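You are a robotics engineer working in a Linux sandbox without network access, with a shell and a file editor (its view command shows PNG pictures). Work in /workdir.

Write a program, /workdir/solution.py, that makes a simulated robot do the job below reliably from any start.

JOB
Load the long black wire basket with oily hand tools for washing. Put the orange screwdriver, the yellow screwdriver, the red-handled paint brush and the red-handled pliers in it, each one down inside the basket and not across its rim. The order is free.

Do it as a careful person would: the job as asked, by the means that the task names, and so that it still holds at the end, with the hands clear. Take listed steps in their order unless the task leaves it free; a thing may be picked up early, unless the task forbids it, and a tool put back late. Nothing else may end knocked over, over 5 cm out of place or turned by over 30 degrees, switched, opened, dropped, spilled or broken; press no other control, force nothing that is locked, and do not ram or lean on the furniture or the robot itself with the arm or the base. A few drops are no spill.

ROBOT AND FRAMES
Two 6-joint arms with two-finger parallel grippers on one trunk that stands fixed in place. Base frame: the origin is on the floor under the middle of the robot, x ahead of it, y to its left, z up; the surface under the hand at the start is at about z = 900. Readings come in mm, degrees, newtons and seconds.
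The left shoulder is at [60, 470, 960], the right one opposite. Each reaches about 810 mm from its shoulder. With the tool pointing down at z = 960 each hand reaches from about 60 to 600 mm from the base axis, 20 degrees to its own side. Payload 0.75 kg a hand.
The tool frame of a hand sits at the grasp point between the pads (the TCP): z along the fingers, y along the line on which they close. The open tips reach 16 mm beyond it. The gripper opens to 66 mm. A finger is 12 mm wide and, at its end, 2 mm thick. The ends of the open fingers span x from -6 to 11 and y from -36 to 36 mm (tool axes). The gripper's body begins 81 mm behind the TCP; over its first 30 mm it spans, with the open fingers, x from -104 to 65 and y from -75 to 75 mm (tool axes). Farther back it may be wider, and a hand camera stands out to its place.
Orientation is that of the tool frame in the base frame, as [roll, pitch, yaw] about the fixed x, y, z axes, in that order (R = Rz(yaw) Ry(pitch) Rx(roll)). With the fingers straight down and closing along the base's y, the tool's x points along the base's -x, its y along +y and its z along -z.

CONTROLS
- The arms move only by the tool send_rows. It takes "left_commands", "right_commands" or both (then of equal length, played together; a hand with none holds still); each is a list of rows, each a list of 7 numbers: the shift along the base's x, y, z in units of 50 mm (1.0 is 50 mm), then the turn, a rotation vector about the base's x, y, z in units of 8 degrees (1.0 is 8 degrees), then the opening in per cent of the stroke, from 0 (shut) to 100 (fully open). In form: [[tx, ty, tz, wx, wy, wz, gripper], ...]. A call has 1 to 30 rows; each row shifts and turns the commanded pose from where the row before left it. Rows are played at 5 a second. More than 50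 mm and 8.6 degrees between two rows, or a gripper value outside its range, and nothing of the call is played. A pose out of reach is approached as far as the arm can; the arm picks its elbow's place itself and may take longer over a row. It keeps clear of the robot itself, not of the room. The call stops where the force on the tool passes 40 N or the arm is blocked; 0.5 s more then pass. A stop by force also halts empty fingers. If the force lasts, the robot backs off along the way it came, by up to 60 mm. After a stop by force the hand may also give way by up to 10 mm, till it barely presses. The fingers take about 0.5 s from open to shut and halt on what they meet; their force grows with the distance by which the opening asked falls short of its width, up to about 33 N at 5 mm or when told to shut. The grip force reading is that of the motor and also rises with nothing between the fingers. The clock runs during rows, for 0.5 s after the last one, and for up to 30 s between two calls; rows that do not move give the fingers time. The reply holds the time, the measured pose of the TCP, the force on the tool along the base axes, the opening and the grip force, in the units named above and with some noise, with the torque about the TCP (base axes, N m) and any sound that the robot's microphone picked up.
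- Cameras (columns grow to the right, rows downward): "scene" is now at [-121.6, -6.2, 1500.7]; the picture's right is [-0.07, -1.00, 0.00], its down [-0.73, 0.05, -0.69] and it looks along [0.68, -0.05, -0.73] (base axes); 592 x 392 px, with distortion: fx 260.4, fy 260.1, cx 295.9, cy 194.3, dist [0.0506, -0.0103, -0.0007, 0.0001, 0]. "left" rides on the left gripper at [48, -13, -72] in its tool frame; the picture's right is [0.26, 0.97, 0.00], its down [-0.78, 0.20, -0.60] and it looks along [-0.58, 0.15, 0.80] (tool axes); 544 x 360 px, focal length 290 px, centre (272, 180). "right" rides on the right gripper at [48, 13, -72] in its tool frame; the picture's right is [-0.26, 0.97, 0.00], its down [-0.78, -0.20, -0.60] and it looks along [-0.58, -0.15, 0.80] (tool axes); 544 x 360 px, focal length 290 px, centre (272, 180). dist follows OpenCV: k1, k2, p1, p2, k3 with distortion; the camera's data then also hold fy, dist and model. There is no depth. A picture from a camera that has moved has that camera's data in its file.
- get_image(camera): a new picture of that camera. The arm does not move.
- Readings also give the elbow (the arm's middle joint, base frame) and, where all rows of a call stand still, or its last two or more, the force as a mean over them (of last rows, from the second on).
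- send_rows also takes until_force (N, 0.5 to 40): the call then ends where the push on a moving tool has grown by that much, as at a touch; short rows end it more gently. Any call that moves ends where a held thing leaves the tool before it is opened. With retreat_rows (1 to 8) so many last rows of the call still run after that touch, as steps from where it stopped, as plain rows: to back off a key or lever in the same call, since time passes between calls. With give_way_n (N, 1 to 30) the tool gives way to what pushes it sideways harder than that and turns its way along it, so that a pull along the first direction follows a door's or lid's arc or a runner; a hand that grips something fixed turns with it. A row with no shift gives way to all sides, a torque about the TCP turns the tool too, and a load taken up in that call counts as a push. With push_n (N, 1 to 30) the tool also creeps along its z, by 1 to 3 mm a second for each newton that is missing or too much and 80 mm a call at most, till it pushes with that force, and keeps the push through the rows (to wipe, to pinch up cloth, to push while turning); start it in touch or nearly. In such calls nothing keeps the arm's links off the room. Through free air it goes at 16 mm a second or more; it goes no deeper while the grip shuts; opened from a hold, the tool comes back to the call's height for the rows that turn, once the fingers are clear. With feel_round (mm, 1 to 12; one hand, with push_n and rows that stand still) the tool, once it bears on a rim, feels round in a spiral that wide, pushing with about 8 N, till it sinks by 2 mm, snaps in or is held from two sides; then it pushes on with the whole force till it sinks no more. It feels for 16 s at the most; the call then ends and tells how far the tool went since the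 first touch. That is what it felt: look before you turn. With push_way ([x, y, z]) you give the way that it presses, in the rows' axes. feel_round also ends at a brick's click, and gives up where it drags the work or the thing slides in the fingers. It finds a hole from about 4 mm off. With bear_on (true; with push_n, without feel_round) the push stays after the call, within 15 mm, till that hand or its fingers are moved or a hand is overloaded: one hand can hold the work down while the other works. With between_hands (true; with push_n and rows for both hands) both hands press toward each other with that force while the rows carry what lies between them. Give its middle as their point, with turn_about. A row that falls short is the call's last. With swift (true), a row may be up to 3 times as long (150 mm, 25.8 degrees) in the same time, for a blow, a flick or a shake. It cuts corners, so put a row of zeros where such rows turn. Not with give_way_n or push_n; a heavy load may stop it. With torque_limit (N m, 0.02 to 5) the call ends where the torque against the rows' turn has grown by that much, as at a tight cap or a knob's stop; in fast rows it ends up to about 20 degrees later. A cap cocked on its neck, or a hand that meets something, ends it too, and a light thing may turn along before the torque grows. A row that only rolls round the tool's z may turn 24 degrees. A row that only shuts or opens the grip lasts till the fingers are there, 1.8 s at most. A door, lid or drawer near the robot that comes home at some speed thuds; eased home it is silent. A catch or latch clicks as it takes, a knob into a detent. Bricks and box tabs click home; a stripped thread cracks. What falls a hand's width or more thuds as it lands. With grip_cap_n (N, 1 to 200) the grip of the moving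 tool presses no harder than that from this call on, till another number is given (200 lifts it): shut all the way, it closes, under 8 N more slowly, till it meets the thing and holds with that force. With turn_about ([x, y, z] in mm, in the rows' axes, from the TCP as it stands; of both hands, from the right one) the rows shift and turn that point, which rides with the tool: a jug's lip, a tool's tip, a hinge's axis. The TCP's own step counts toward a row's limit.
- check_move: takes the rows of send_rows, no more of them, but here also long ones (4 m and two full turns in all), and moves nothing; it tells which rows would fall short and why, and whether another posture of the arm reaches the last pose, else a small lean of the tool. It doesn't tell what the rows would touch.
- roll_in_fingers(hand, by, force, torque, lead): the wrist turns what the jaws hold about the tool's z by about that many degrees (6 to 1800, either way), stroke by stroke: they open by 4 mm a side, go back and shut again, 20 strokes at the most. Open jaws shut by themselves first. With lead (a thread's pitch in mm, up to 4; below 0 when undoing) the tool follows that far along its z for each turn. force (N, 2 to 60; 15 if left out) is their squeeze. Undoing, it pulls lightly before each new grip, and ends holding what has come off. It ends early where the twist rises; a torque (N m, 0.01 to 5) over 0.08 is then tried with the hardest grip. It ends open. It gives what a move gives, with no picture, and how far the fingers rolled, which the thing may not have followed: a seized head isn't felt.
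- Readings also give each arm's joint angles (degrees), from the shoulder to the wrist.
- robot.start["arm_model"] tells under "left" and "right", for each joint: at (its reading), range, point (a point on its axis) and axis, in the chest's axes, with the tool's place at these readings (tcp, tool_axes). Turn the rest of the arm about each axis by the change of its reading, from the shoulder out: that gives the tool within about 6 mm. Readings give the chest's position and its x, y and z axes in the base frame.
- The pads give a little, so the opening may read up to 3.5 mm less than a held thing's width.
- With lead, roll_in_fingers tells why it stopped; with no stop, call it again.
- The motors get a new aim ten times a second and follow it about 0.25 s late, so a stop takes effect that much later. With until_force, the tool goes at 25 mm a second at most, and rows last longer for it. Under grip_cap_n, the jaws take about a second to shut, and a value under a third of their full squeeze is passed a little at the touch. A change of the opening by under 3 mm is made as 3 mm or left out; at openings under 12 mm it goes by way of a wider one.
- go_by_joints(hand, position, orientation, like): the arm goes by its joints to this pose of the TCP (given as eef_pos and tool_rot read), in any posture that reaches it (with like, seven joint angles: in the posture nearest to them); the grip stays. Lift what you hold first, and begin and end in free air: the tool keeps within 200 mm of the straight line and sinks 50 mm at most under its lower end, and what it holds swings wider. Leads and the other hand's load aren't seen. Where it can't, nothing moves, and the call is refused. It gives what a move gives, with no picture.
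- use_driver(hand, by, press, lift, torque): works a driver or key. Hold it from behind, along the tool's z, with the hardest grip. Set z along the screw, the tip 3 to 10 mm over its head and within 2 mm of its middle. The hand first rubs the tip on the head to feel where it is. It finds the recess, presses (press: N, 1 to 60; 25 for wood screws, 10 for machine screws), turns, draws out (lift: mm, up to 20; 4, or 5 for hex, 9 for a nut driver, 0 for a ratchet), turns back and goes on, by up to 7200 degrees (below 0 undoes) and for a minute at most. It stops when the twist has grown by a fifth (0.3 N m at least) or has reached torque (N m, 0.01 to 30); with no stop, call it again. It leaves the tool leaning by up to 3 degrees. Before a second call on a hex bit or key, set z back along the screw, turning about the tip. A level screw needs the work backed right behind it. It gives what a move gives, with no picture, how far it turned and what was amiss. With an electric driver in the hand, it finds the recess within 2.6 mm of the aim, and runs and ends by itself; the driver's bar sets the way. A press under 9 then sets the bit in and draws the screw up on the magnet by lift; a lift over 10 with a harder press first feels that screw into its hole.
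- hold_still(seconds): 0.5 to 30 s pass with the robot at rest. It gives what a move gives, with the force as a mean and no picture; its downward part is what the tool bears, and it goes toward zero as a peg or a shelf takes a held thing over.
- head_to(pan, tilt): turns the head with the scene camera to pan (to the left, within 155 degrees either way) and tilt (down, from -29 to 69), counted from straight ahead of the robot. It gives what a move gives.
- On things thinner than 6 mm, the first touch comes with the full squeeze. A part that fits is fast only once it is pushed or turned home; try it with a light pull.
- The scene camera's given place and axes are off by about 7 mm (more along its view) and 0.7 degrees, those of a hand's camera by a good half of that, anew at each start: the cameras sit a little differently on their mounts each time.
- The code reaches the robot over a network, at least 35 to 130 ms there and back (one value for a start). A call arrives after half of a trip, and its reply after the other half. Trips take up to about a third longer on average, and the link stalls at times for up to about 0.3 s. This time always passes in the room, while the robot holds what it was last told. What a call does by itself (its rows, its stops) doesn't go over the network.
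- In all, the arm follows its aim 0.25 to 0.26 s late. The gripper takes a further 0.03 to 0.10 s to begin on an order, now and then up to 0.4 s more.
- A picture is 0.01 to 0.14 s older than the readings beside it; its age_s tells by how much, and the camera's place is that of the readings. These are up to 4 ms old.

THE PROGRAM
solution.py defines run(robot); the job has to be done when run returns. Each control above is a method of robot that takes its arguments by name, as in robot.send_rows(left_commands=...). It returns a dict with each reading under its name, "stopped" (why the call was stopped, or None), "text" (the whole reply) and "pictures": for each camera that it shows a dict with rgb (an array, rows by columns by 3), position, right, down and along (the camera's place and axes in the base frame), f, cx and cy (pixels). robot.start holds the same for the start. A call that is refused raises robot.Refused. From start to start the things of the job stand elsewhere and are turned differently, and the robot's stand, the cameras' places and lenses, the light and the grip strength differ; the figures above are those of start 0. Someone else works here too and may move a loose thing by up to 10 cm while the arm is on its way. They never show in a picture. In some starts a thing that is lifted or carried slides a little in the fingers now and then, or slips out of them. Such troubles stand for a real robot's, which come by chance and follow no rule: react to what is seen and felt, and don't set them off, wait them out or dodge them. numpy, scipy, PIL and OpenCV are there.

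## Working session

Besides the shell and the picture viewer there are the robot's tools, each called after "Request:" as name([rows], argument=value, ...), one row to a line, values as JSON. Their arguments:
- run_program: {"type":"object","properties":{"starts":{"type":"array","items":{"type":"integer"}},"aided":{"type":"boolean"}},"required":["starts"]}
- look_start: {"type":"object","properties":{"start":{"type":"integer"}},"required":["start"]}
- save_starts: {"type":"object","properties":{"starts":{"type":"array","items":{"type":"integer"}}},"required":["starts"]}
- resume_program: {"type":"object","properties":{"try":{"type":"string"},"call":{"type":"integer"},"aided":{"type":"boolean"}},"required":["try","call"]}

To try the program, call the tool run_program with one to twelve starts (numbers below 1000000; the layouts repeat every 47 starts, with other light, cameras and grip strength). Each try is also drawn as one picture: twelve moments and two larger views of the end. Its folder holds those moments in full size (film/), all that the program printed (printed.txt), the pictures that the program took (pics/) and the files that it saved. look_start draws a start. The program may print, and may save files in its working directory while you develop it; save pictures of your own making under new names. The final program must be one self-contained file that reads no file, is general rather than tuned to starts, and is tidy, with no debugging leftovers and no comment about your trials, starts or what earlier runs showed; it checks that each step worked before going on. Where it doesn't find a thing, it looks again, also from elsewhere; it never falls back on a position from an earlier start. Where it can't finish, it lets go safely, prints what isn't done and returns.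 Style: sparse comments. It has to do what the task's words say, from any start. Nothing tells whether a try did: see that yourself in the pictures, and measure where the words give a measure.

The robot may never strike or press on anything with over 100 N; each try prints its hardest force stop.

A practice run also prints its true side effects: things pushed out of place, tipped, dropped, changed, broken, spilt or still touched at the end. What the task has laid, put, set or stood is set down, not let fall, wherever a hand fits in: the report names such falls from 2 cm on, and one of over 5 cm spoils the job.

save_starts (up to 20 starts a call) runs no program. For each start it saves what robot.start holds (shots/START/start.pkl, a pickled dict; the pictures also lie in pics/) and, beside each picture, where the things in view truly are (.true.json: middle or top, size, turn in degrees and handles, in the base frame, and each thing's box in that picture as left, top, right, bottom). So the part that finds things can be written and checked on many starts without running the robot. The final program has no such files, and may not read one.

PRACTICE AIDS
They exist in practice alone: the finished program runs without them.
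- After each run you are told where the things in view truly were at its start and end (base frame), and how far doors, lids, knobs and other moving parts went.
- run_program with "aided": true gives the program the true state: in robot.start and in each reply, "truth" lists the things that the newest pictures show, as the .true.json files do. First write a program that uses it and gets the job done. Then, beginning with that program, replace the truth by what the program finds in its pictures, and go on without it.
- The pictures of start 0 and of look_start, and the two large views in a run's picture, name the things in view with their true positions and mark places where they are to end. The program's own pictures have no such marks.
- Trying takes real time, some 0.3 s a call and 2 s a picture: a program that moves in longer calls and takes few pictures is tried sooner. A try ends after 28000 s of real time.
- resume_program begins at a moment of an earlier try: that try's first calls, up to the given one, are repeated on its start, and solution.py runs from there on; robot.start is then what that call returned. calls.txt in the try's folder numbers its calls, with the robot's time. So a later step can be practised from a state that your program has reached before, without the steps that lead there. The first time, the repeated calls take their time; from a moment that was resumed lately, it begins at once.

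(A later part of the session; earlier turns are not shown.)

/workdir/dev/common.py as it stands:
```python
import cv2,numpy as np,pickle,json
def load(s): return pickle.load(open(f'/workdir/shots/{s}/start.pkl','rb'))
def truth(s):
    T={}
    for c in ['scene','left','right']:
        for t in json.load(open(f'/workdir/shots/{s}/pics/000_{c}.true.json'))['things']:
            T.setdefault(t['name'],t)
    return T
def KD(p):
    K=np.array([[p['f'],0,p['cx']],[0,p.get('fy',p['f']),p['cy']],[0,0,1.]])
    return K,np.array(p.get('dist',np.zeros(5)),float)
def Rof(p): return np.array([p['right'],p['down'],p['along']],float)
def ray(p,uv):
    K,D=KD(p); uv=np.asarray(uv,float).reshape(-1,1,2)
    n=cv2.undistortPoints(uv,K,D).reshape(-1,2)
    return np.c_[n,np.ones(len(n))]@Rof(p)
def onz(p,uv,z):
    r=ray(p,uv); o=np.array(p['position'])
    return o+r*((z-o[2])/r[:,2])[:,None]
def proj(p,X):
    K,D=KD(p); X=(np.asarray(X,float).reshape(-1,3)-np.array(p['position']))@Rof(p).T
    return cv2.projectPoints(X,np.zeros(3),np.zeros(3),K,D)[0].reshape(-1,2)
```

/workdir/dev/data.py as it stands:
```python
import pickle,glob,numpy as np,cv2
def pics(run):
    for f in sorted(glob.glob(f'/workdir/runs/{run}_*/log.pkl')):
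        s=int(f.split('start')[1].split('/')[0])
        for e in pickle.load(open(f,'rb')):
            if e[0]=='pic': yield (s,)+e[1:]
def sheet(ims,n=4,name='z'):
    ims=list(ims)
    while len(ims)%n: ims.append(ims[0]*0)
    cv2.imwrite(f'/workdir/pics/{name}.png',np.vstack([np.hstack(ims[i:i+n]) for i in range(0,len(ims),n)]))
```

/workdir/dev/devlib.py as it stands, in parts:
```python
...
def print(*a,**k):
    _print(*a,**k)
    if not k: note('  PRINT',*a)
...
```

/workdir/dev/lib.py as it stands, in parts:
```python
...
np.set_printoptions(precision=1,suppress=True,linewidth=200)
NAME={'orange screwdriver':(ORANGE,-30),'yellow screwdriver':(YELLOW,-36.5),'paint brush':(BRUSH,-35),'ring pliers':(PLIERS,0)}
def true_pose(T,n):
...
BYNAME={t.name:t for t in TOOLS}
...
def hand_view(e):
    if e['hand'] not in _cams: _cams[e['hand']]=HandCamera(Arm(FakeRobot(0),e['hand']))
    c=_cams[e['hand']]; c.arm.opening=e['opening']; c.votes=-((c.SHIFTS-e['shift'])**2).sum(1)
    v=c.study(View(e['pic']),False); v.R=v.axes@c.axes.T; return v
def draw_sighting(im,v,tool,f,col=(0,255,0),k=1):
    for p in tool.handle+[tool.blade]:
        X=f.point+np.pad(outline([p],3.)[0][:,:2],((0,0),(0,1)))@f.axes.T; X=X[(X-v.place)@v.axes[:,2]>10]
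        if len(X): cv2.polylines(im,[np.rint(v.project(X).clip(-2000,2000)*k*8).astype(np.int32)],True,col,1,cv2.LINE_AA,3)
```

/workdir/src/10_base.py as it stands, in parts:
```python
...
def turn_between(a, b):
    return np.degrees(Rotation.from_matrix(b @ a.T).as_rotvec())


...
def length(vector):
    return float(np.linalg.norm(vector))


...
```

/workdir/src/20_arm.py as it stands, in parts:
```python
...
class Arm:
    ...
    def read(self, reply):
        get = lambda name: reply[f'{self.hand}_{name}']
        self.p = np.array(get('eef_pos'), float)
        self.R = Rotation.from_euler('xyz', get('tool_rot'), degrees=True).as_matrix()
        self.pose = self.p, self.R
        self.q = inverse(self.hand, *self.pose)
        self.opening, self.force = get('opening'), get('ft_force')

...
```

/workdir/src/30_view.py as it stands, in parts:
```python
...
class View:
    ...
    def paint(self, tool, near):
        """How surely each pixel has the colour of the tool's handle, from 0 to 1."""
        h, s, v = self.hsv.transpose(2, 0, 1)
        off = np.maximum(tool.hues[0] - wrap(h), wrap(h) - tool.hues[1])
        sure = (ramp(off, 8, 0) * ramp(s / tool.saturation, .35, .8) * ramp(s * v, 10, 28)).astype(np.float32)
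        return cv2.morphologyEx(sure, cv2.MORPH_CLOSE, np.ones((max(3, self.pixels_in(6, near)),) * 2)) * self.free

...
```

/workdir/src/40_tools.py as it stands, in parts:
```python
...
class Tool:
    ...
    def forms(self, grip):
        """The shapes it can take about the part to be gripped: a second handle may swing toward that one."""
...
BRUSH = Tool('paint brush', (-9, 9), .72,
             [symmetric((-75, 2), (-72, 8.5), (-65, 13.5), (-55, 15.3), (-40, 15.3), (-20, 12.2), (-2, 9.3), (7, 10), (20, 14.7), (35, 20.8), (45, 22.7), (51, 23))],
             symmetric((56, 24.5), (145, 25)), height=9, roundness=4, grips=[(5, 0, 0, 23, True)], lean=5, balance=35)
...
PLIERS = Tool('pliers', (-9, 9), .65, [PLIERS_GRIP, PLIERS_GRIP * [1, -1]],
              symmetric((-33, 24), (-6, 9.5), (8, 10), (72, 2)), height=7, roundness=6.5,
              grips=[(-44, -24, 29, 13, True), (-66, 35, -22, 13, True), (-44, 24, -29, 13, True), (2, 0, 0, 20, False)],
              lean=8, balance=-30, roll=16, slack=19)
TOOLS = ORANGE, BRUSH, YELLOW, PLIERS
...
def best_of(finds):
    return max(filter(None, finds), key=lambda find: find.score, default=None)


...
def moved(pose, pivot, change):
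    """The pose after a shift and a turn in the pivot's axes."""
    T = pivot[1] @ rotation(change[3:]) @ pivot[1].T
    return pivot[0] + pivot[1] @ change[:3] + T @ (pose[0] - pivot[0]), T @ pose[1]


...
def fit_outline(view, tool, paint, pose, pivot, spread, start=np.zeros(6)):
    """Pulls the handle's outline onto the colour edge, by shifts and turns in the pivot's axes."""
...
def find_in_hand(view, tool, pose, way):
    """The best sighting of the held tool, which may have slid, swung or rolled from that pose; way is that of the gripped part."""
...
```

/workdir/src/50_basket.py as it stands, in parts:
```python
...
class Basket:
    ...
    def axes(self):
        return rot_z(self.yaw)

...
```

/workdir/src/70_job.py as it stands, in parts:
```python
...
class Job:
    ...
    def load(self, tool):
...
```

View /workdir/runs/028_start70/film.png

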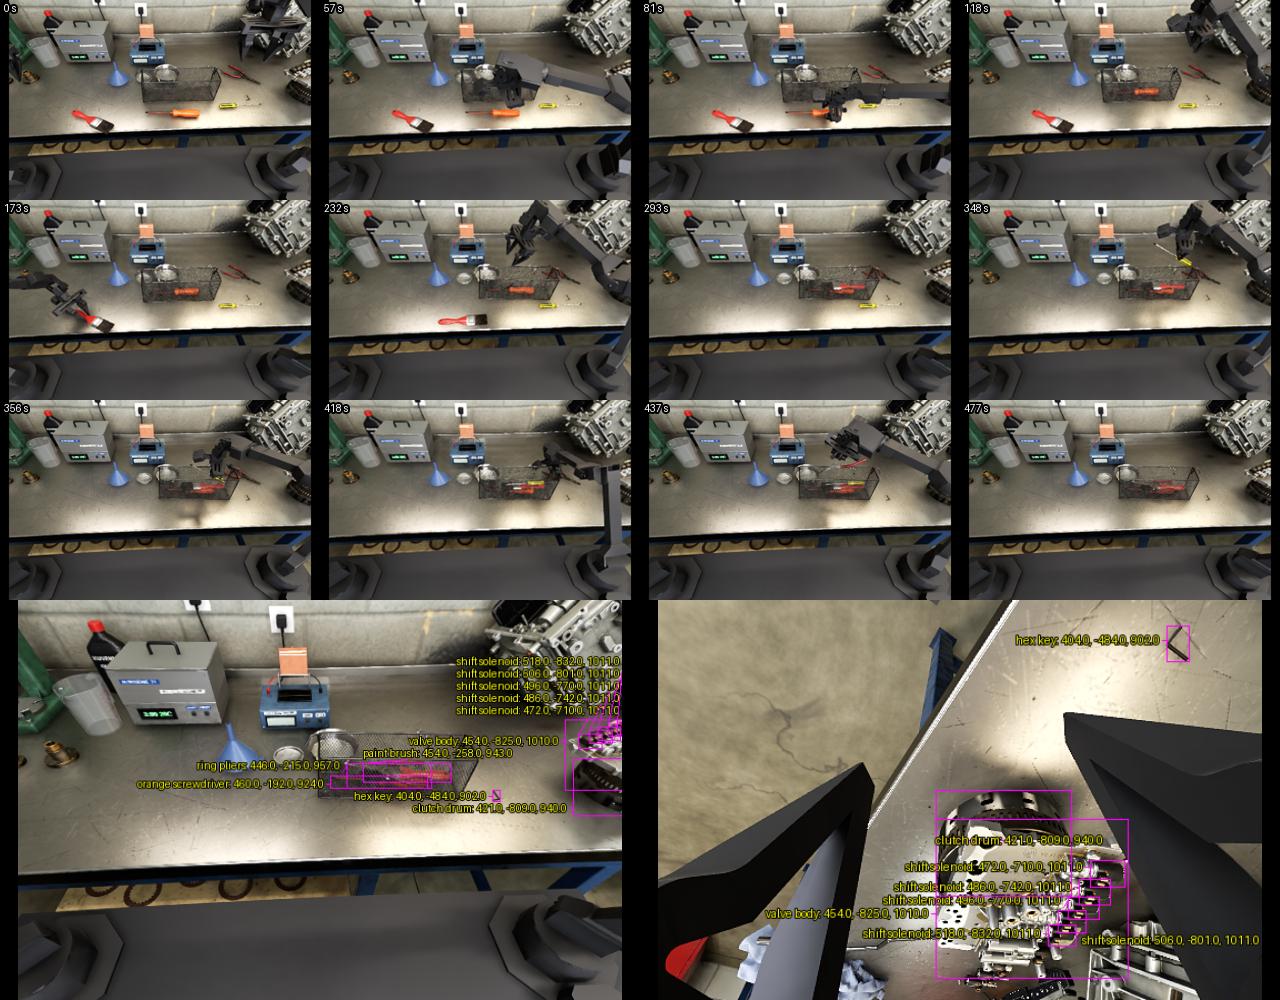

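```bash
cd /workdir; cat dev/logsheet.py dev/t_held.py; python3 dev/logsheet.py 028_start70 'range(117,128)'; sed -n 120,128p runs/028_start70/calls.txt | cut -c1-400
```

```text
import sys,glob,pickle,cv2,numpy as np
sys.path.insert(0,'/workdir/dev'); from data import sheet
ims=[]
for pat,sel in zip(sys.argv[1::2],sys.argv[2::2]):
  L=pickle.load(open(sorted(glob.glob(f'/workdir/runs/{pat}/log.pkl'))[0],'rb')); sel=eval(sel)
  for e in L:
    if not (sel(e) if callable(sel) else e['n'] in sel): continue
    im=e['pic']['rgb'][:,:,::-1]
    if e['kind']=='scene': im=im[50:290,115:478]
    im=cv2.resize(im,(408,270),interpolation=cv2.INTER_AREA); cv2.putText(im,'%s %d %s'%(pat.split('start')[-1],e['n'],e.get('by','')),(4,262),0,.55,(0,255,255),2); ims.append(im)
sheet(ims[:20],4)
exec(open('/workdir/dev/lib.py').read())
ims=[]; show=eval(sys.argv[2]) if len(sys.argv)>2 else ()
pick=eval(sys.argv[1]); n=0; cur=None
for e in pickle.load(open('/workdir/dev/held.pkl','rb')):
    if not pick(e): continue
    tool=BYNAME[e['nom'][0]]; v=hand_view(e); p,R=v.hand
    if e['first']: place,G=lp,lG=e['nom'][1:]
    way=-np.sign(e['nom'][1][1])*27 if tool is PLIERS and abs(e['nom'][1][1])>10 else 0
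    A=R@G.T; o=p-A@place; t0=time.time(); F=[find_in_hand(v,t,(o,A),way) for t in tool.forms((0,-way))]; f=best_of(F); n+=1; dt=time.time()-t0
    lp,lG=np_,nG=(p-f.point)@f.axes,f.axes.T@R
    like=length(np_-place)<11 and length(turn_between(G,nG))<14
    t=e['truth'][tool.name.replace('pliers','ring pliers')]; tilt=lambda A:np.degrees(np.arccos(A[2,2]))
    low=lambda o,A:(o[2]+tool.balls@A[2]-tool.radii).min()
    paint=v.paint(tool,p); s0=fit_outline(v,tool,paint,(o,A),(p,A),np.array([10,2,4,tool.roll,16,3])/3)
    X,nn=silhouette(v,tool,(s0.point,s0.axes)); uv=v.project(X-3*nn); ok=lookup(v.free,uv[None])[0]>.99; ins=(lookup(paint,uv[None])[0]*ok).sum()/max(ok.sum(),1)
    if not like or f.match<.5 or length(np_-place)>7.5 or length(turn_between(G,nG))>9:
        print(e['run'][1:3],e['start'],e['n'],tool.name[:3],'first' if e['first'] else '     ','same' if like else 'MOVED',(np_-place).round().astype(int),turn_between(G,nG).round().astype(int),'form',[x is f for x in F].index(True),'m %.2f|stay %.2f in %.2f|tilt %.0f %.0f T%d|low %+.0f %+.0f'%(f.match,s0.match,ins,tilt(A),tilt(f.axes),t['tilt'],low(o,A)-t['foot_top_z'][0],low(f.point,f.axes)-t['foot_top_z'][0]))
    if show(e) if callable(show) else (e['start'],e['n']) in show:
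        im=e['pic']['rgb'][:,:,::-1].copy(); draw_sighting(im,v,tool,Sighting(o,A),(255,128,0)); draw_sighting(im,v,tool,f); cv2.putText(im,'%s %d %d'%(e['run'][:3],e['start'],e['n']),(4,350),0,.7,(0,255,255),2); ims.append(cv2.resize(im,(408,270),interpolation=cv2.INTER_AREA))
    if not like and f.match>.33: place,G=np_,nG
print(n,dt)
if ims: sheet(ims,4)
120 174.0 s send_rows
121 176.8 s send_rows
122 176.8 s get_image
123 180.7 s send_rows
124 180.7 s get_image
125 181.1 s get_image
126 189.9 s send_rows
127 193.1 s send_rows
128 193.8 s send_rows
```

View /workdir/pics/z.png

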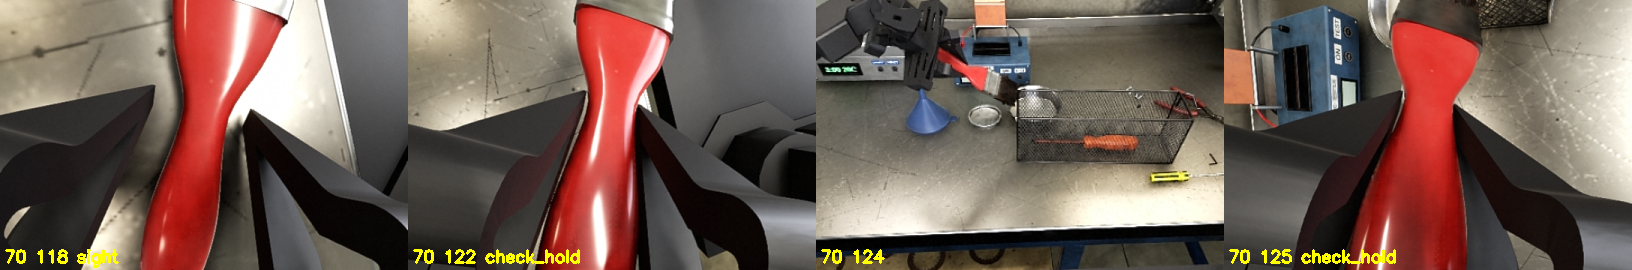

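```bash
cd /workdir; cat dev/lib.py dev/mk_held.py; cat > dev/t_swing.py <<'E'
exec(open('/workdir/dev/lib.py').read())
L=pickle.load(open('/workdir/runs/028_start70/log.pkl','rb')); ims=[]
tilt=lambda A:np.degrees(np.arccos(A[2,2]))
nom=None
for e in L:
    if e['kind']=='hand' and e['n'] in (122,125):
        tool=BRUSH; v=hand_view(e); p,R=v.hand
        nom=nom or e['hold'][1:]
        place,G=nom; A=R@G.T; o=p-A@place; paint=v.paint(tool,p); t=e['truth']['paint brush']
        print(e['n'],'nominal tilt',tilt(A),'truth',t['tilt'],t['foot_top_z'],t['centre'])
        along=A[:,0]; across=np.cross(along,R[:,1]); across/=length(across); pivot=p,np.array([along,np.cross(across,along),across]).T
        for sw in range(-60,61,10):
            s=fit_outline(v,tool,paint,moved((o,A),pivot,np.array([0,0,0,0,sw,0.])),pivot,np.array([10,2,4,4,.3,3]))
            if s.match>.5:
                print(sw,'tilt %.0f low %.0f m %.2f seen %.2f strain %.1f'%(tilt(s.axes),(s.point[2]+tool.balls@s.axes[2]-tool.radii).min(),s.match,s.seen,s.strain),((p-s.point)@s.axes-place).round())
                im=e['pic']['rgb'][:,:,::-1].copy(); draw_sighting(im,v,tool,s); cv2.putText(im,'%d %d'%(e['n'],sw),(4,350),0,.7,(0,255,255),2); ims.append(cv2.resize(im,(408,270),interpolation=cv2.INTER_AREA))
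sheet(ims[:12],4)
E
python3 dev/t_swing.py
```

```text
import sys,glob,time; sys.path.insert(0,'/workdir/dev')
import common
from data import *
for _f in sorted(glob.glob('/workdir/src/[1-7]*.py')): exec(compile(open(_f).read(),_f,'exec'))
np.set_printoptions(precision=1,suppress=True,linewidth=200)
NAME={'orange screwdriver':(ORANGE,-30),'yellow screwdriver':(YELLOW,-36.5),'paint brush':(BRUSH,-35),'ring pliers':(PLIERS,0)}
def true_pose(T,n):
    t=T[n]
    if n=='ring pliers': return np.array(t['centre'])+rot_z(t['yaw'])@np.array([-2.1,41.2,0]),t['yaw']+105
    return np.array(t['centre'])+rot_z(t['yaw'])[:,0]*NAME[n][1],t['yaw']
class FakeRobot:
    def __init__(s,n): s.start=common.load(n)
    def get_image(s,camera): return {'pictures':{camera:s.pic}}
def draw_tool(im,v,tool,point,yaw,col=(0,255,0),k=1):
    for p in tool.handle+[tool.blade]:
        X=point+np.pad(p,((0,0),(0,1)))@rot_z(yaw).T
        cv2.polylines(im,[np.rint(v.project(X).clip(-2000,2000)*k*8).astype(np.int32)],True,col,1,cv2.LINE_AA,3)
import pickle
BYNAME={t.name:t for t in TOOLS}
def logs(pat):
    for f in sorted(glob.glob(f'/workdir/runs/{pat}*/log.pkl')):
        s=int(f.split('start')[1].split('/')[0])
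        for e in pickle.load(open(f,'rb')):
            if isinstance(e,dict): e['start']=s; e['run']=f.split('/')[-2]; yield e
_cams={}
def hand_view(e):
    if e['hand'] not in _cams: _cams[e['hand']]=HandCamera(Arm(FakeRobot(0),e['hand']))
    c=_cams[e['hand']]; c.arm.opening=e['opening']; c.votes=-((c.SHIFTS-e['shift'])**2).sum(1)
    v=c.study(View(e['pic']),False); v.R=v.axes@c.axes.T; return v
def draw_sighting(im,v,tool,f,col=(0,255,0),k=1):
    for p in tool.handle+[tool.blade]:
        X=f.point+np.pad(outline([p],3.)[0][:,:2],((0,0),(0,1)))@f.axes.T; X=X[(X-v.place)@v.axes[:,2]>10]
        if len(X): cv2.polylines(im,[np.rint(v.project(X).clip(-2000,2000)*k*8).astype(np.int32)],True,col,1,cv2.LINE_AA,3)
exec(open('/workdir/dev/lib.py').read())
D=[];nom=None
for e in logs('0[12]'):
    if e['kind']!='hand' or 'by' not in e: continue
    if e['by']!='check_hold': nom=None; continue
    first=nom is None
    if first: nom=e['hold']
    e['nom']=nom; e['first']=first; D.append(e)
pickle.dump(D,open('/workdir/dev/held.pkl','wb')); print(len(D),sum(e['first'] for e in D),sorted({e['run'] for e in D}))
122 nominal tilt 0.3589367490584628 truth 28 [996.0, 1113.0] [297.0, 285.0, 1055.0]
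-50 tilt 50 low 954 m 0.63 seen 0.40 strain 4.0 [ -9.  -2. -11.]
-40 tilt 40 low 974 m 0.59 seen 0.38 strain 2.9 [-6. -2. -8.]
-30 tilt 30 low 997 m 0.94 seen 0.36 strain 2.8 [-4. -2. -8.]
-20 tilt 20 low 1015 m 0.85 seen 0.37 strain 0.7 [-2.  1. -1.]
-10 tilt 10 low 1033 m 0.64 seen 0.46 strain 2.4 [-0.  1.  6.]
125 nominal tilt 38.18986060306259 truth 62 [1017.0, 1200.0] [462.0, 46.0, 1109.0]
-50 tilt 68 low 1015 m 0.67 seen 0.39 strain 2.7 [ -7.  -1. -12.]
-40 tilt 61 low 1027 m 0.99 seen 0.39 strain 2.2 [-5. -1. -9.]
-30 tilt 54 low 1037 m 0.98 seen 0.36 strain 0.4 [-5. -0. -1.]
-20 tilt 48 low 1050 m 0.76 seen 0.43 strain 2.3 [-1.  0.  6.]
```

View /workdir/pics/z.png

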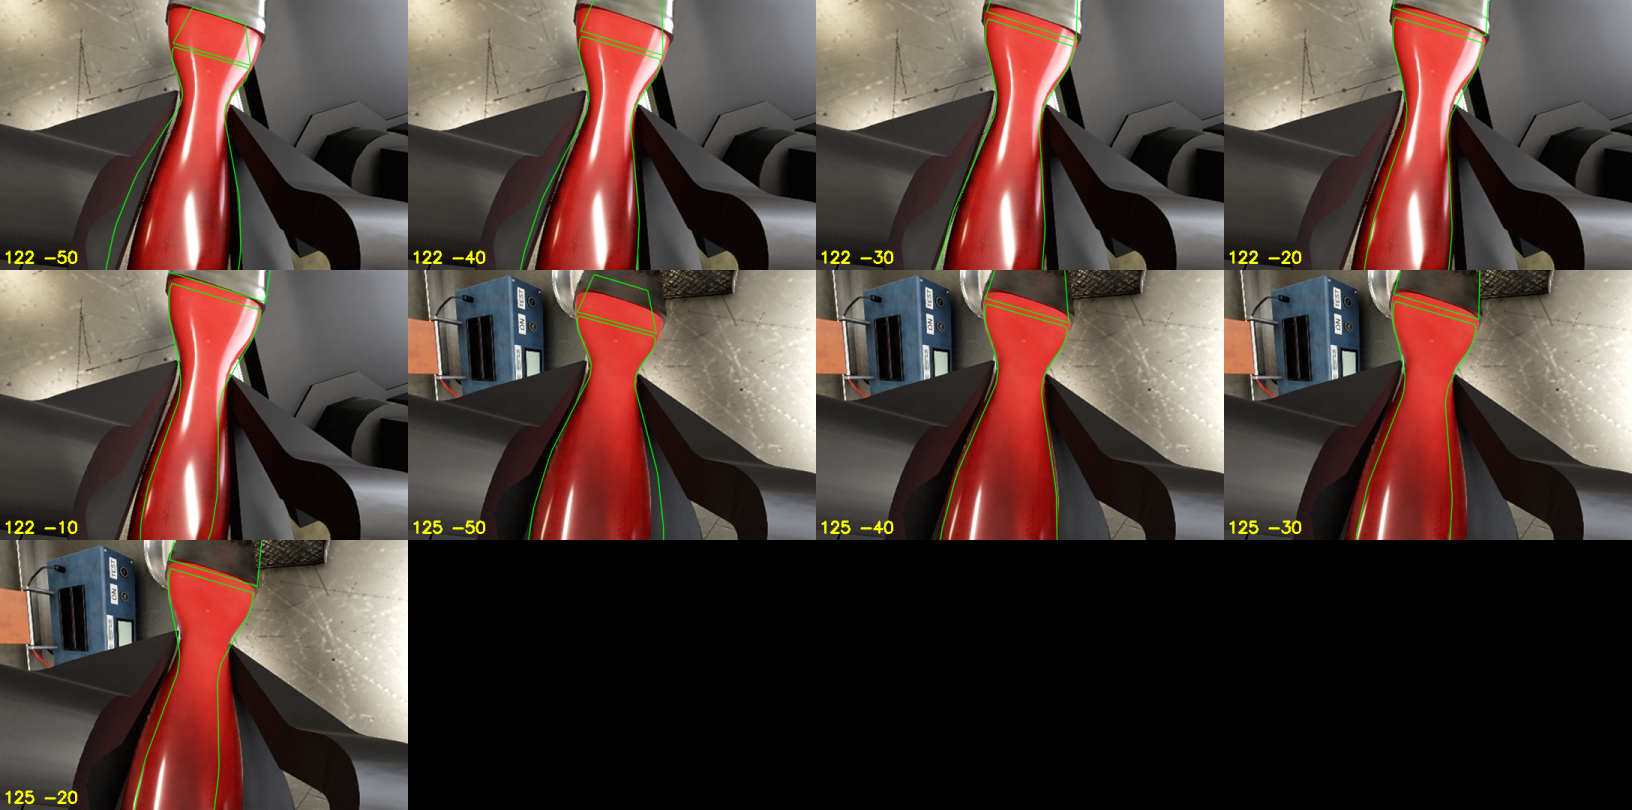

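```bash
cd /workdir; sed -i "s/logs('0\[12\]')/logs('02[2-9]')/" dev/mk_held.py; python3 dev/mk_held.py; du -sh dev/held.pkl; df -h /workdir | tail -1
cat > dev/t_held2.py <<'E'
exec(open('/workdir/dev/lib.py').read())
pick=eval(sys.argv[1]); rows=[]
for e in pickle.load(open('/workdir/dev/held.pkl','rb')):
    if not pick(e): continue
    tool=BYNAME[e['nom'][0]]; v=hand_view(e); p,R=v.hand
    if e['first']: place,G=e['nom'][1:]
    way=-np.sign(e['nom'][1][1])*27 if tool is PLIERS and abs(e['nom'][1][1])>10 else 0
    A=R@G.T; o=p-A@place; F=[find_in_hand(v,t,(o,A),way) for t in tool.forms((0,-way))]; f=best_of(F)
    np_,nG=(p-f.point)@f.axes,f.axes.T@R
    like=length(np_-place)<11 and length(turn_between(G,nG))<14
    t=e['truth'][tool.name.replace('pliers','ring pliers')]; tilt=lambda A:np.degrees(np.arccos(A[2,2]))
    low=lambda o,A:(o[2]+tool.balls@A[2]-tool.radii).min()-t['foot_top_z'][0]
    used=low(o,A) if like else low(f.point,f.axes)
    rows.append((tool.name,used,low(f.point,f.axes),like))
    if not like or abs(used)>18:
        print(e['run'][1:3],e['start'],e['n'],tool.name[:3],'first' if e['first'] else '     ','same' if like else 'MOVED',(np_-place).round().astype(int),turn_between(G,nG).round().astype(int),'m %.2f|tilt %.0f %.0f T%d|low %+.0f %+.0f'%(f.match,tilt(A),tilt(f.axes),t['tilt'],low(o,A),low(f.point,f.axes)))
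    if not like and f.match>.33: place,G=np_,nG
for t in TOOLS:
    r=np.array([x[1:] for x in rows if x[0]==t.name],float)
    if len(r): print(t.name,len(r),'used',np.percentile(r[:,0],[0,5,50,95,100]),'fit',np.percentile(r[:,1],[0,5,50,95,100]),'moved',(r[:,2]==0).sum())
E
time python3 dev/t_held2.py 'lambda e:1'
```

```text
622 156 ['023_start47', '023_start59', '023_start72', '023_start75', '025_start50', '025_start53', '025_start59', '025_start72', '026_start48', '026_start49', '026_start51', '026_start52', '026_start54', '026_start55', '026_start56', '026_start57', '026_start58', '026_start60', '026_start61', '026_start62', '027_start50', '027_start51', '027_start57', '027_start59', '028_start63', '028_start64', '028_start65', '028_start66', '028_start67', '028_start68', '028_start69', '028_start70', '028_start71', '028_start73', '028_start74', '028_start75']
352M	dev/held.pkl
/dev/vda        252G  6.8G   75G   9% /
23 59 330 pli first MOVED [-23 -11  -3] [18  8  0] m 0.24|tilt 1 20 T24|low +58 +28
23 59 470 pli first same [3 2 5] [ 0 12  1] m 1.00|tilt 0 12 T16|low +33 +8
23 59 511 pli       same [1 1 1] [-2 10  2] m 0.96|tilt 65 59 T64|low -18 -5
23 72 120 pai       same [2 0 0] [ 0 -8  0] m 0.98|tilt 35 42 T40|low +21 +8
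23 72 123 pai       same [3 0 0] [ 0 -7  0] m 0.96|tilt 35 42 T40|low +21 +8
23 72 127 pai       same [3 0 0] [ 0 -7  0] m 0.94|tilt 38 45 T43|low +20 +9
23 72 324 pli       same [0 0 0] [-3  2  0] m 0.87|tilt 60 58 T62|low +20 +19
23 72 330 pli       same [0 0 0] [-3  2  0] m 0.92|tilt 62 60 T65|low +19 +19
23 72 336 pli       same [0 0 0] [-3  2  0] m 0.92|tilt 62 60 T64|low +20 +20
23 75 161 pai first MOVED [-3  0 -4] [  0 -35   1] m 0.45|tilt 1 34 T34|low +77 +5
23 75 214 pai first same [-3  0  0] [  0 -10   1] m 0.89|tilt 1 9 T20|low +42 +21
23 75 217 pai       same [-5  0  1] [  1 -12  -1] m 0.75|tilt 30 42 T46|low +36 +9
23 75 220 pai       same [-6  1  0] [  1 -13  -2] m 0.80|tilt 30 43 T46|low +36 +6
23 75 226 pai       same [-5  1  1] [  2 -12  -2] m 0.82|tilt 30 42 T46|low +35 +7
25 50 177 ora       same [-4 -1  1] [0 5 3] m 0.83|tilt 48 44 T81|low +20 +29
25 50 183 ora       same [-5  0 -1] [0 0 0] m 0.81|tilt 48 49 T83|low +20 +17
25 50 187 ora       same [-5  0  0] [0 1 1] m 0.86|tilt 50 48 T84|low +20 +20
25 50 240 pai       same [-2  0  0] [ 0 -4  0] m 0.84|tilt 40 44 T43|low +19 +10
25 50 246 pai       same [-2  0  1] [ 0 -7  0] m 0.79|tilt 39 46 T45|low +25 +11
25 50 252 pai       same [-2  0  1] [ 0 -7  0] m 0.81|tilt 41 48 T47|low +26 +12
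25 50 438 pli       same [0 0 0] [-4  0  3] m 0.99|tilt 67 70 T69|low +28 +24
25 50 443 pli       same [0 0 0] [-4  0  3] m 0.99|tilt 68 70 T69|low +28 +24
25 50 447 pli       same [0 0 0] [-4  0  3] m 0.99|tilt 68 70 T69|low +28 +24
25 53 258 pli       same [8 4 2] [ 5 11  0] m 0.77|tilt 66 71 T65|low -23 -37
25 53 266 pli       same [0 1 0] [5 3 0] m 0.65|tilt 64 63 T63|low -23 -25
25 53 269 pli       same [1 1 0] [3 6 0] m 0.97|tilt 60 61 T58|low -30 -35
25 59 265 pli first MOVED [ 4 -5  4] [17 21  4] m 0.99|tilt 1 26 T26|low +59 -1
25 59 306 pli first MOVED [0 2 4] [-13  -2   6] m 1.00|tilt 0 13 T21|low +39 +19
25 59 309 pli       same [0 0 0] [0 0 0] m 0.98|tilt 61 60 T67|low -46 -47
25 59 315 pli       same [0 0 0] [0 0 0] m 1.00|tilt 61 61 T67|low -40 -40
25 59 321 pli       same [0 0 0] [0 0 0] m 0.99|tilt 60 60 T66|low -44 -44
26 48 70 ora       MOVED [12  2 -4] [0 5 4] m 0.66|tilt 33 28 T30|low -4 +17
26 48 305 pli       same [-2  0  0] [2 1 2] m 0.91|tilt 58 61 T61|low +20 +17
26 48 309 pli       same [-2  0  0] [2 1 1] m 0.88|tilt 61 63 T63|low +19 +16
26 48 315 pli       same [-2  0  0] [2 1 2] m 0.87|tilt 61 63 T63|low +20 +17
26 49 109 pai first MOVED [-1 -2  1] [  1 -27   0] m 0.77|tilt 0 28 T41|low +92 +26
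26 49 113 pai       same [0 0 0] [0 0 0] m 0.82|tilt 43 43 T57|low +24 +24
26 49 119 pai       same [0 0 0] [0 0 0] m 0.82|tilt 44 44 T58|low +24 +24
26 49 124 pai       same [0 0 0] [0 0 0] m 0.83|tilt 43 42 T57|low +25 +26
26 49 243 pli       same [ 0  6 -5] [-2  7  1] m 0.98|tilt 62 63 T56|low +21 +24
26 49 249 pli       same [ 0  6 -5] [-2  7  1] m 0.98|tilt 62 63 T57|low +21 +23
26 49 255 pli       same [ 1  2 -1] [ 0  4 -1] m 0.88|tilt 62 64 T57|low +21 +21
26 51 56 ora first MOVED [14  2 -6] [ 0 -2  1] m 0.76|tilt 1 2 T14|low -5 +0
26 51 122 pai       same [-1  0  1] [-1 -4  0] m 0.84|tilt 40 44 T41|low +20 +11
26 51 126 pai       same [-1  0  1] [-1 -4  0] m 0.83|tilt 40 44 T41|low +20 +11
26 51 131 pai       same [-1  0  1] [-1 -4  0] m 0.81|tilt 40 44 T41|low +20 +12
26 52 194 yel       same [1 1 1] [0 0 0] m 1.00|tilt 32 32 T36|low +19 +19
26 52 200 yel       same [1 1 1] [0 0 0] m 1.00|tilt 30 30 T34|low +19 +19
26 52 203 yel       same [0 1 1] [0 0 0] m 1.00|tilt 30 31 T34|low +20 +19
26 54 123 pai       same [-3  0  0] [ 0 -7  0] m 0.86|tilt 40 46 T49|low +18 +5
26 54 182 yel       same [-2  0  1] [0 3 0] m 0.99|tilt 32 29 T35|low +18 +23
26 54 186 yel       same [-2  0  1] [0 3 0] m 0.94|tilt 30 27 T33|low +19 +25
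26 54 192 yel       same [-2  1  1] [0 2 0] m 0.98|tilt 30 28 T33|low +19 +22
26 56 241 pli       MOVED [12  2  6] [ 8  7 -1] m 0.99|tilt 66 66 T63|low -25 -42
26 56 247 pli       same [1 0 0] [0 1 0] m 0.97|tilt 67 68 T64|low -43 -45
26 56 252 pli       MOVED [-15  -4  -6] [-2 -2  3] m 0.91|tilt 60 57 T57|low -1 +11
26 56 256 pli       same [5 3 0] [4 4 0] m 0.99|tilt 67 67 T63|low -23 -30
26 56 260 pli       same [5 3 0] [4 5 0] m 1.00|tilt 67 67 T63|low -23 -30
26 56 265 pli       same [5 2 0] [ 5  3 -1] m 0.90|tilt 67 66 T63|low -23 -30
26 57 55 ora first MOVED [14  0  3] [  0 -10   3] m 0.86|tilt 1 10 T21|low +7 -8
26 57 58 ora       same [2 0 0] [ 0  4 -2] m 0.77|tilt 29 26 T20|low -32 -22
26 57 64 ora       same [2 0 0] [ 0  3 -1] m 0.82|tilt 31 28 T24|low -31 -23
26 57 69 ora       same [2 0 0] [ 0  4 -2] m 0.78|tilt 33 29 T23|low -30 -20
26 57 339 pli       MOVED [-4 -4  4] [ 2 15  4] m 1.00|tilt 66 60 T67|low -9 +3
26 60 121 pai first same [ 0  1 -1] [ 1 -3  0] m 0.86|tilt 1 4 T6|low +19 +15
26 61 375 pli       MOVED [ 8  3 -1] [ 6 18  0] m 0.77|tilt 67 76 T67|low -30 -46
26 61 381 pli       same [3 1 1] [-1 -1  1] m 0.73|tilt 76 76 T67|low -44 -46
26 61 387 pli       same [3 1 1] [-1  0  1] m 0.73|tilt 78 78 T69|low -43 -46
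27 50 116 pai       same [-2  0  0] [ 0 -4  1] m 0.78|tilt 40 44 T43|low +19 +11
27 50 120 pai       same [-2  0  0] [ 0 -4  0] m 0.71|tilt 40 44 T43|low +20 +11
27 51 126 pai       same [-1  0  1] [-1 -5  0] m 0.80|tilt 40 44 T41|low +19 +11
27 51 132 pai       same [-1 -1  1] [-1 -5  0] m 0.83|tilt 40 45 T42|low +20 +12
27 51 138 pai       same [-1 -1  0] [-1 -5  0] m 0.81|tilt 40 44 T42|low +20 +11
27 57 58 ora first MOVED [14  0  1] [ 0 -7  3] m 0.87|tilt 1 7 T21|low +10 +3
27 57 314 pli first same [0 0 0] [6 7 0] m 0.95|tilt 0 9 T11|low +25 +6
27 59 304 pli       same [2 0 0] [ 2  4 -1] m 0.79|tilt 66 67 T69|low -30 -35
27 59 310 pli       same [ 3 -1  1] [ 4  4 -1] m 0.83|tilt 67 67 T70|low -31 -36
27 59 316 pli       same [ 4 -2  1] [ 5 -1 -3] m 0.84|tilt 67 63 T70|low -31 -34
28 65 71 ora       same [ 5 -1 -3] [ 0 -2  3] m 0.77|tilt 53 53 T43|low +18 +13
28 65 125 pai       same [ 1 -1  0] [-1 -7  1] m 0.96|tilt 54 60 T57|low +21 +13
28 65 128 pai       same [ 1 -1  1] [-1 -7  1] m 0.96|tilt 54 59 T56|low +21 +13
28 65 134 pai       same [ 1 -1  0] [-1 -7  1] m 0.96|tilt 54 59 T56|low +22 +14
28 65 274 pli       same [1 0 0] [2 0 0] m 0.68|tilt 60 59 T60|low -44 -44
28 65 280 pli       same [3 1 1] [2 1 0] m 0.68|tilt 63 61 T62|low -42 -44
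28 65 283 pli       same [3 1 0] [2 2 1] m 0.76|tilt 62 62 T62|low -41 -44
28 66 59 ora       same [1 0 0] [ 0 -3  0] m 0.84|tilt 43 45 T40|low +20 +14
28 66 65 ora       same [1 0 0] [ 0 -3 -1] m 0.83|tilt 41 44 T38|low +20 +13
28 66 70 ora       same [1 0 0] [ 0 -3 -1] m 0.80|tilt 42 44 T39|low +19 +12
28 66 248 yel       same [-2  0  0] [ 0 -1  0] m 1.00|tilt 31 33 T37|low +24 +20
28 66 254 yel       same [-2  0  0] [ 0 -1  0] m 0.99|tilt 30 32 T36|low +24 +21
28 66 259 yel       same [-2  0  0] [ 0 -2  0] m 1.00|tilt 30 32 T36|low +24 +19
28 67 225 pli       same [ 2 -1  0] [-1 -5 -1] m 1.00|tilt 69 73 T71|low +18 +18
28 67 233 pli       same [ 2 -1  0] [-1 -5 -1] m 1.00|tilt 68 72 T69|low +18 +17
28 69 348 pli       same [0 0 0] [1 6 1] m 0.97|tilt 64 69 T71|low +20 +16
28 69 354 pli       same [0 0 0] [2 6 1] m 0.97|tilt 67 73 T74|low +19 +16
28 69 360 pli       same [0 0 0] [1 5 1] m 0.97|tilt 67 72 T74|low +19 +16
28 70 122 pai first MOVED [-3  0 -3] [ -2 -23   0] m 0.94|tilt 0 23 T28|low +66 +14
28 70 125 pai       same [-1  0  0] [ 0 -8  0] m 0.98|tilt 50 55 T62|low +34 +21
28 71 126 pai       same [-3  1  0] [ 0 -6 -1] m 0.85|tilt 48 53 T50|low +19 +9
28 73 461 pli       same [2 0 2] [-1 -6 -1] m 0.92|tilt 72 76 T64|low +22 +21
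28 74 296 pli       same [-2  1  0] [ 0 -4  2] m 1.00|tilt 67 69 T69|low +29 +22
28 74 302 pli       same [-2  1  0] [-1 -2  2] m 1.00|tilt 68 69 T70|low +30 +23
28 74 307 pli       same [-2  1  0] [-1 -2  2] m 1.00|tilt 68 69 T70|low +31 +24
orange screwdriver 150 used [-32.5  -8.9   8.7  17.4  20.3] fit [-22.7  -7.8   5.5  21.8  28.7] moved 4
paint brush 155 used [-5.7 -1.5 10.7 24.8 41.9] fit [-11.7  -1.3   6.7  18.5  26.3] moved 3
yellow screwdriver 152 used [-13.4  -4.6   4.6  18.4  24. ] fit [-8.9 -5.5  6.3 19.7 33.7] moved 0
pliers 165 used [-46.5 -41.6   1.4  24.1  33.2] fit [-46.6 -43.3   1.7  21.9  28.1] moved 7
real	5m4.836s
user	5m4.159s
sys	0m0.556s
```

```bash
cd /workdir; grep -n -A48 'locate S.*yellow' runs/028_start73/notes.txt | cut -c1-200 | head -56; echo; grep -B5 -A3 -e 'not come down' -e 'not seen from above' -e 'out of reach with' runs/028_start{69,71,75}/notes.txt | cut -c17-230
```

```text
48:136  202s locate S([ 288. -385.  912.] 109 seen 1.00 m 0.92 f 0.88 st 0 sc 1.53) yellow screwdriver T([280.0, -350.0, 913.0] yaw 107 tilt 2 z [898.0, 929.0])
49-136  202s plan_pick H(right yel t22 l0 -) S([ 288. -385.  912.] 109 seen 1.00 m 0.92 f 0.88 st 0 sc 1.53)
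50-141  214s sight S([ 292. -419.  912.] 106 seen 0.63 m 0.85 f 0.48 st 0 sc 1.06) 
51-147  219s sight S([ 289. -418.  913.] 108 seen 0.79 m 0.87 f 0.70 st 0 sc 1.34) 
52-149  221s sight S([ 289. -413.  912.] 109 seen 0.74 m 0.90 f 0.66 st 0 sc 1.27) 
53-152  223s sight S([ 289. -409.  910.] 109 seen 0.74 m 0.87 f 0.67 st 0 sc 1.25) 
54-165  233s touch_down - p[ 289. -406.  912.] op 39.6 g0 F[-1.4, -5.4, 13.2] exp 917
55-166  233s sight S([ 284. -389.  900.] 109 seen 0.83 m 0.95 f 0.59 st 7 sc 1.18) 
56-  PRINT yellow screwdriver: it is no longer under the hand
57:170  244s locate S([ 288. -385.  912.] 109 seen 1.00 m 0.92 f 0.88 st 0 sc 1.53) yellow screwdriver T([280.0, -350.0, 913.0] yaw 107 tilt 2 z [898.0, 929.0])
58-170  244s plan_pick H(right yel t22 l0 -) S([ 288. -385.  912.] 109 seen 1.00 m 0.92 f 0.88 st 0 sc 1.53)
59-175  255s sight S([ 292. -419.  912.] 106 seen 0.61 m 0.81 f 0.43 st 0 sc 0.98) 
60-178  258s sight S([ 289. -418.  913.] 108 seen 0.79 m 0.85 f 0.67 st 0 sc 1.28) 
61-180  260s sight S([ 289. -413.  912.] 109 seen 0.74 m 0.89 f 0.67 st 0 sc 1.27) 
62-185  264s sight S([ 289. -409.  910.] 109 seen 0.77 m 0.86 f 0.67 st 0 sc 1.25) 
63-201  276s touch_down - p[ 289. -407.  911.] op 41.0 g2 F[0.3, -1.9, 12.4] exp 917
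64-202  276s sight S([ 284. -389.  900.] 109 seen 0.84 m 0.94 f 0.59 st 7 sc 1.17) 
65-  PRINT yellow screwdriver: it is no longer under the hand
66:206  287s locate S([ 288. -385.  912.] 109 seen 1.00 m 0.92 f 0.88 st 0 sc 1.53) yellow screwdriver T([280.0, -350.0, 913.0] yaw 107 tilt 2 z [898.0, 929.0])
67-206  287s plan_pick H(right yel t22 l0 -) S([ 288. -385.  912.] 109 seen 1.00 m 0.92 f 0.88 st 0 sc 1.53)
68-211  298s sight S([ 292. -420.  912.] 106 seen 0.63 m 0.87 f 0.48 st 0 sc 1.07) 
69-211  298s plan_pick H(right yel t22 l0 -) S([ 292. -420.  912.] 106 seen 0.63 m 0.87 f 0.48 st 0 sc 1.07)
70-215  303s sight S([ 288. -419.  911.] 106 seen 1.00 m 0.74 f 0.66 st 1 sc 1.22) 
71-218  306s sight S([ 288. -417.  913.] 108 seen 0.80 m 0.87 f 0.69 st 0 sc 1.33) 
72-222  310s sight S([ 288. -412.  912.] 109 seen 0.74 m 0.89 f 0.65 st 0 sc 1.27) 
73-226  312s sight S([ 289. -409.  911.] 109 seen 0.74 m 0.89 f 0.68 st 0 sc 1.25) 
74-242  325s touch_down - p[ 288. -408.  912.] op 40.3 g0 F[-3.1, 0.3, 10.6] exp 917
75-243  325s sight S([ 284. -389.  900.] 109 seen 0.84 m 0.94 f 0.61 st 7 sc 1.20) 
76-  PRINT yellow screwdriver: it is no longer under the hand
77:247  336s locate S([ 288. -385.  912.] 109 seen 1.00 m 0.92 f 0.88 st 0 sc 1.53) yellow screwdriver T([280.0, -350.0, 913.0] yaw 107 tilt 2 z [898.0, 929.0])
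78-247  336s plan_pick H(right yel t22 l0 -) S([ 288. -385.  912.] 109 seen 1.00 m 0.92 f 0.88 st 0 sc 1.53)
79-252  347s sight S([ 292. -419.  912.] 106 seen 0.63 m 0.87 f 0.47 st 0 sc 1.08) 
80-252  347s plan_pick H(right yel t22 l0 -) S([ 292. -419.  912.] 106 seen 0.63 m 0.87 f 0.47 st 0 sc 1.08)
81-256  353s sight S([ 288. -419.  911.] 106 seen 1.00 m 0.77 f 0.68 st 1 sc 1.26) 
82-260  357s sight S([ 289. -417.  913.] 108 seen 0.79 m 0.88 f 0.69 st 0 sc 1.34) 
83-264  360s sight S([ 289. -413.  912.] 109 seen 0.74 m 0.91 f 0.67 st 0 sc 1.29) 
84-267  362s sight S([ 289. -409.  910.] 109 seen 0.74 m 0.89 f 0.68 st 0 sc 1.24) 
85-280  373s touch_down - p[ 288. -408.  912.] op 40.0 g0 F[-1.8, -2.3, 11.0] exp 917
86-281  373s sight S([ 284. -389.  900.] 109 seen 0.81 m 0.93 f 0.59 st 7 sc 1.19) 
87-  PRINT yellow screwdriver: it is no longer under the hand
88:285  383s locate S([ 288. -385.  912.] 109 seen 1.00 m 0.92 f 0.88 st 0 sc 1.53) yellow screwdriver T([280.0, -350.0, 913.0] yaw 107 tilt 2 z [898.0, 929.0])
89-285  383s plan_pick H(right yel t22 l0 -) S([ 288. -385.  912.] 109 seen 1.00 m 0.92 f 0.88 st 0 sc 1.53)
90-290  395s sight S([ 292. -420.  912.] 106 seen 0.63 m 0.86 f 0.47 st 0 sc 1.06) 
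91-290  395s plan_pick H(right yel t22 l0 -) S([ 292. -420.  912.] 106 seen 0.63 m 0.86 f 0.47 st 0 sc 1.06)
92-294  400s sight S([ 288. -419.  911.] 107 seen 1.00 m 0.73 f 0.64 st 1 sc 1.21) 
93-297  404s sight S([ 288. -417.  913.] 108 seen 0.81 m 0.83 f 0.68 st 0 sc 1.29) 
94-299  406s sight S([ 289. -412.  912.] 109 seen 0.73 m 0.92 f 0.66 st 0 sc 1.28) 
95-303  409s sight S([ 289. -409.  911.] 109 seen 0.74 m 0.89 f 0.68 st 0 sc 1.27) 
96-319  421s touch_down - p[ 289. -407.  912.] op 41.0 g0 F[-2.8, -1.5, 8.2] exp 917
97-320  421s sight S([ 284. -389.  900.] 109 seen 0.87 m 0.95 f 0.58 st 7 sc 1.19) 
98-  PRINT yellow screwdriver: it is no longer under the hand
99:324  432s locate S([ 288. -385.  912.] 109 seen 1.00 m 0.92 f 0.88 st 0 sc 1.52) yellow screwdriver T([280.0, -350.0, 913.0] yaw 107 tilt 2 z [898.0, 929.0])
100-324  432s plan_pick H(right yel t22 l0 -) S([ 288. -385.  912.] 109 seen 1.00 m 0.92 f 0.88 st 0 sc 1.52)
101-329  444s sight S([ 292. -420.  912.] 106 seen 0.63 m 0.86 f 0.47 st 0 sc 1.06) 
102-329  444s plan_pick H(right yel t22 l0 -) S([ 292. -420.  912.] 106 seen 0.63 m 0.86 f 0.47 st 0 sc 1.06)
103-333  449s sight S([ 287. -419.  911.] 106 seen 1.00 m 0.75 f 0.66 st 1 sc 1.25) 

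/notes.txt-275  390s sight S([ 575. -399.  907.] -73 seen 0.97 m 0.95 f 0.74 st 1 sc 1.46) 
/notes.txt-280  395s sight S([ 575. -398.  908.] -73 seen 0.85 m 0.96 f 0.71 st 1 sc 1.37) 
/notes.txt-285  399s sight S([ 575. -399.  907.] -73 seen 0.71 m 0.93 f 0.60 st 0 sc 1.18) 
/notes.txt-296  408s touch_down - p[ 593. -320.  923.] op 31.7 g0 F[-6.7, -2.5, 3.2] exp 917
/notes.txt-297  408s sight S([ 576. -397.  907.] -73 seen 0.49 m 0.97 f 0.53 st 0 sc 1.05) 
/notes.txt:  PRINT pliers: a finger has not come down to the bench
/notes.txt-303  427s fit_to_basket [-3.4 -5.5 -5.3  2.7  0.5  0.1] [188.3 187.4 151.9 169.6  84.2  44.3   0.   39.5] 
/notes.txt-303  427s inspect  B([444. -80.] -0.6 0.72) offset [ 3.8 -0.6  0. ] contents [4414, 3919, 1971, 4053]
/notes.txt-303  427s on_rim - 

/notes.txt-299  440s inspect  B([500. -30.] -0.7 0.60) offset [4.6 5.  0. ] contents [3630, 7054, 1096, 7199]
/notes.txt-299  440s on_rim - 
/notes.txt-299  440s locate S([211. 535. 907.] -75 seen 0.49 m 0.79 f 0.17 st 0 sc 0.55) pliers T([500.0, -29.0, 929.0] yaw -173 tilt 168 z [909.0, 949.0])
/notes.txt-299  440s plan_pick H(left pli t-11 l0 + g0) S([211. 535. 907.] -75 seen 0.49 m 0.79 f 0.17 st 0 sc 0.55)
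/notes.txt-304  454s sight - 
/notes.txt:  PRINT pliers: it was not seen from above
/notes.txt-309  469s fit_to_basket [ 0.4 -0.4  0.2 -0.3 -2.3  2.5] [196.8 204.1   0.   70.5 117.8  55.8   0.   46.4] 
/notes.txt-309  469s inspect  B([500. -29.] -0.7 0.60) offset [4.6 5.  0. ] contents [3592, 7105, 1148, 7240]
/notes.txt-309  469s on_rim - 

/notes.txt-103  164s sight S([383. 204. 908.] 50 seen 0.72 m 0.98 f 0.74 st 0 sc 1.36) 
/notes.txt-106  169s grasp S([383. 203. 909.] 50 seen 0.71 m 0.99 f 0.73 st 0 sc 1.38) p[ 389.  209. 1069.] op 23.2 g29 F[-15.3, 12.3, -11.2]
/notes.txt-107  169s check_hold  H(left pai t-0 l0 -) m 0.99 op 23.2 p[ 389.  209. 1069.] T([406.0, 233.0, 1062.0] yaw 52 tilt 1 z [1052.0, 1071.0])
/notes.txt-107  169s plan_relay S([366. 105. 909.] -100 seen 0.00 m 0.00 f 0.00 st 0 sc 0.00) 
/notes.txt-122  194s touch_down - p[365.  97. 916.] op 23.0 g29 F[7.1, -8.5, 12.6] exp 916
/notes.txt:  PRINT paint brush: the basket is out of reach with this hold
/notes.txt-128  207s locate S([361. 110. 909.] -96 seen 1.00 m 0.86 f 0.78 st 0 sc 1.45) paint brush T([362.0, 72.0, 908.0] yaw -97 tilt 0 z [900.0, 917.0])
/notes.txt-128  207s plan_pick H(left pai t-33 l-2 +) S([361. 110. 909.] -96 seen 1.00 m 0.86 f 0.78 st 0 sc 1.45)
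/notes.txt-132  220s sight S([372. 111. 909.] -99 seen 1.00 m 0.86 f 0.77 st 0 sc 1.38) 
```

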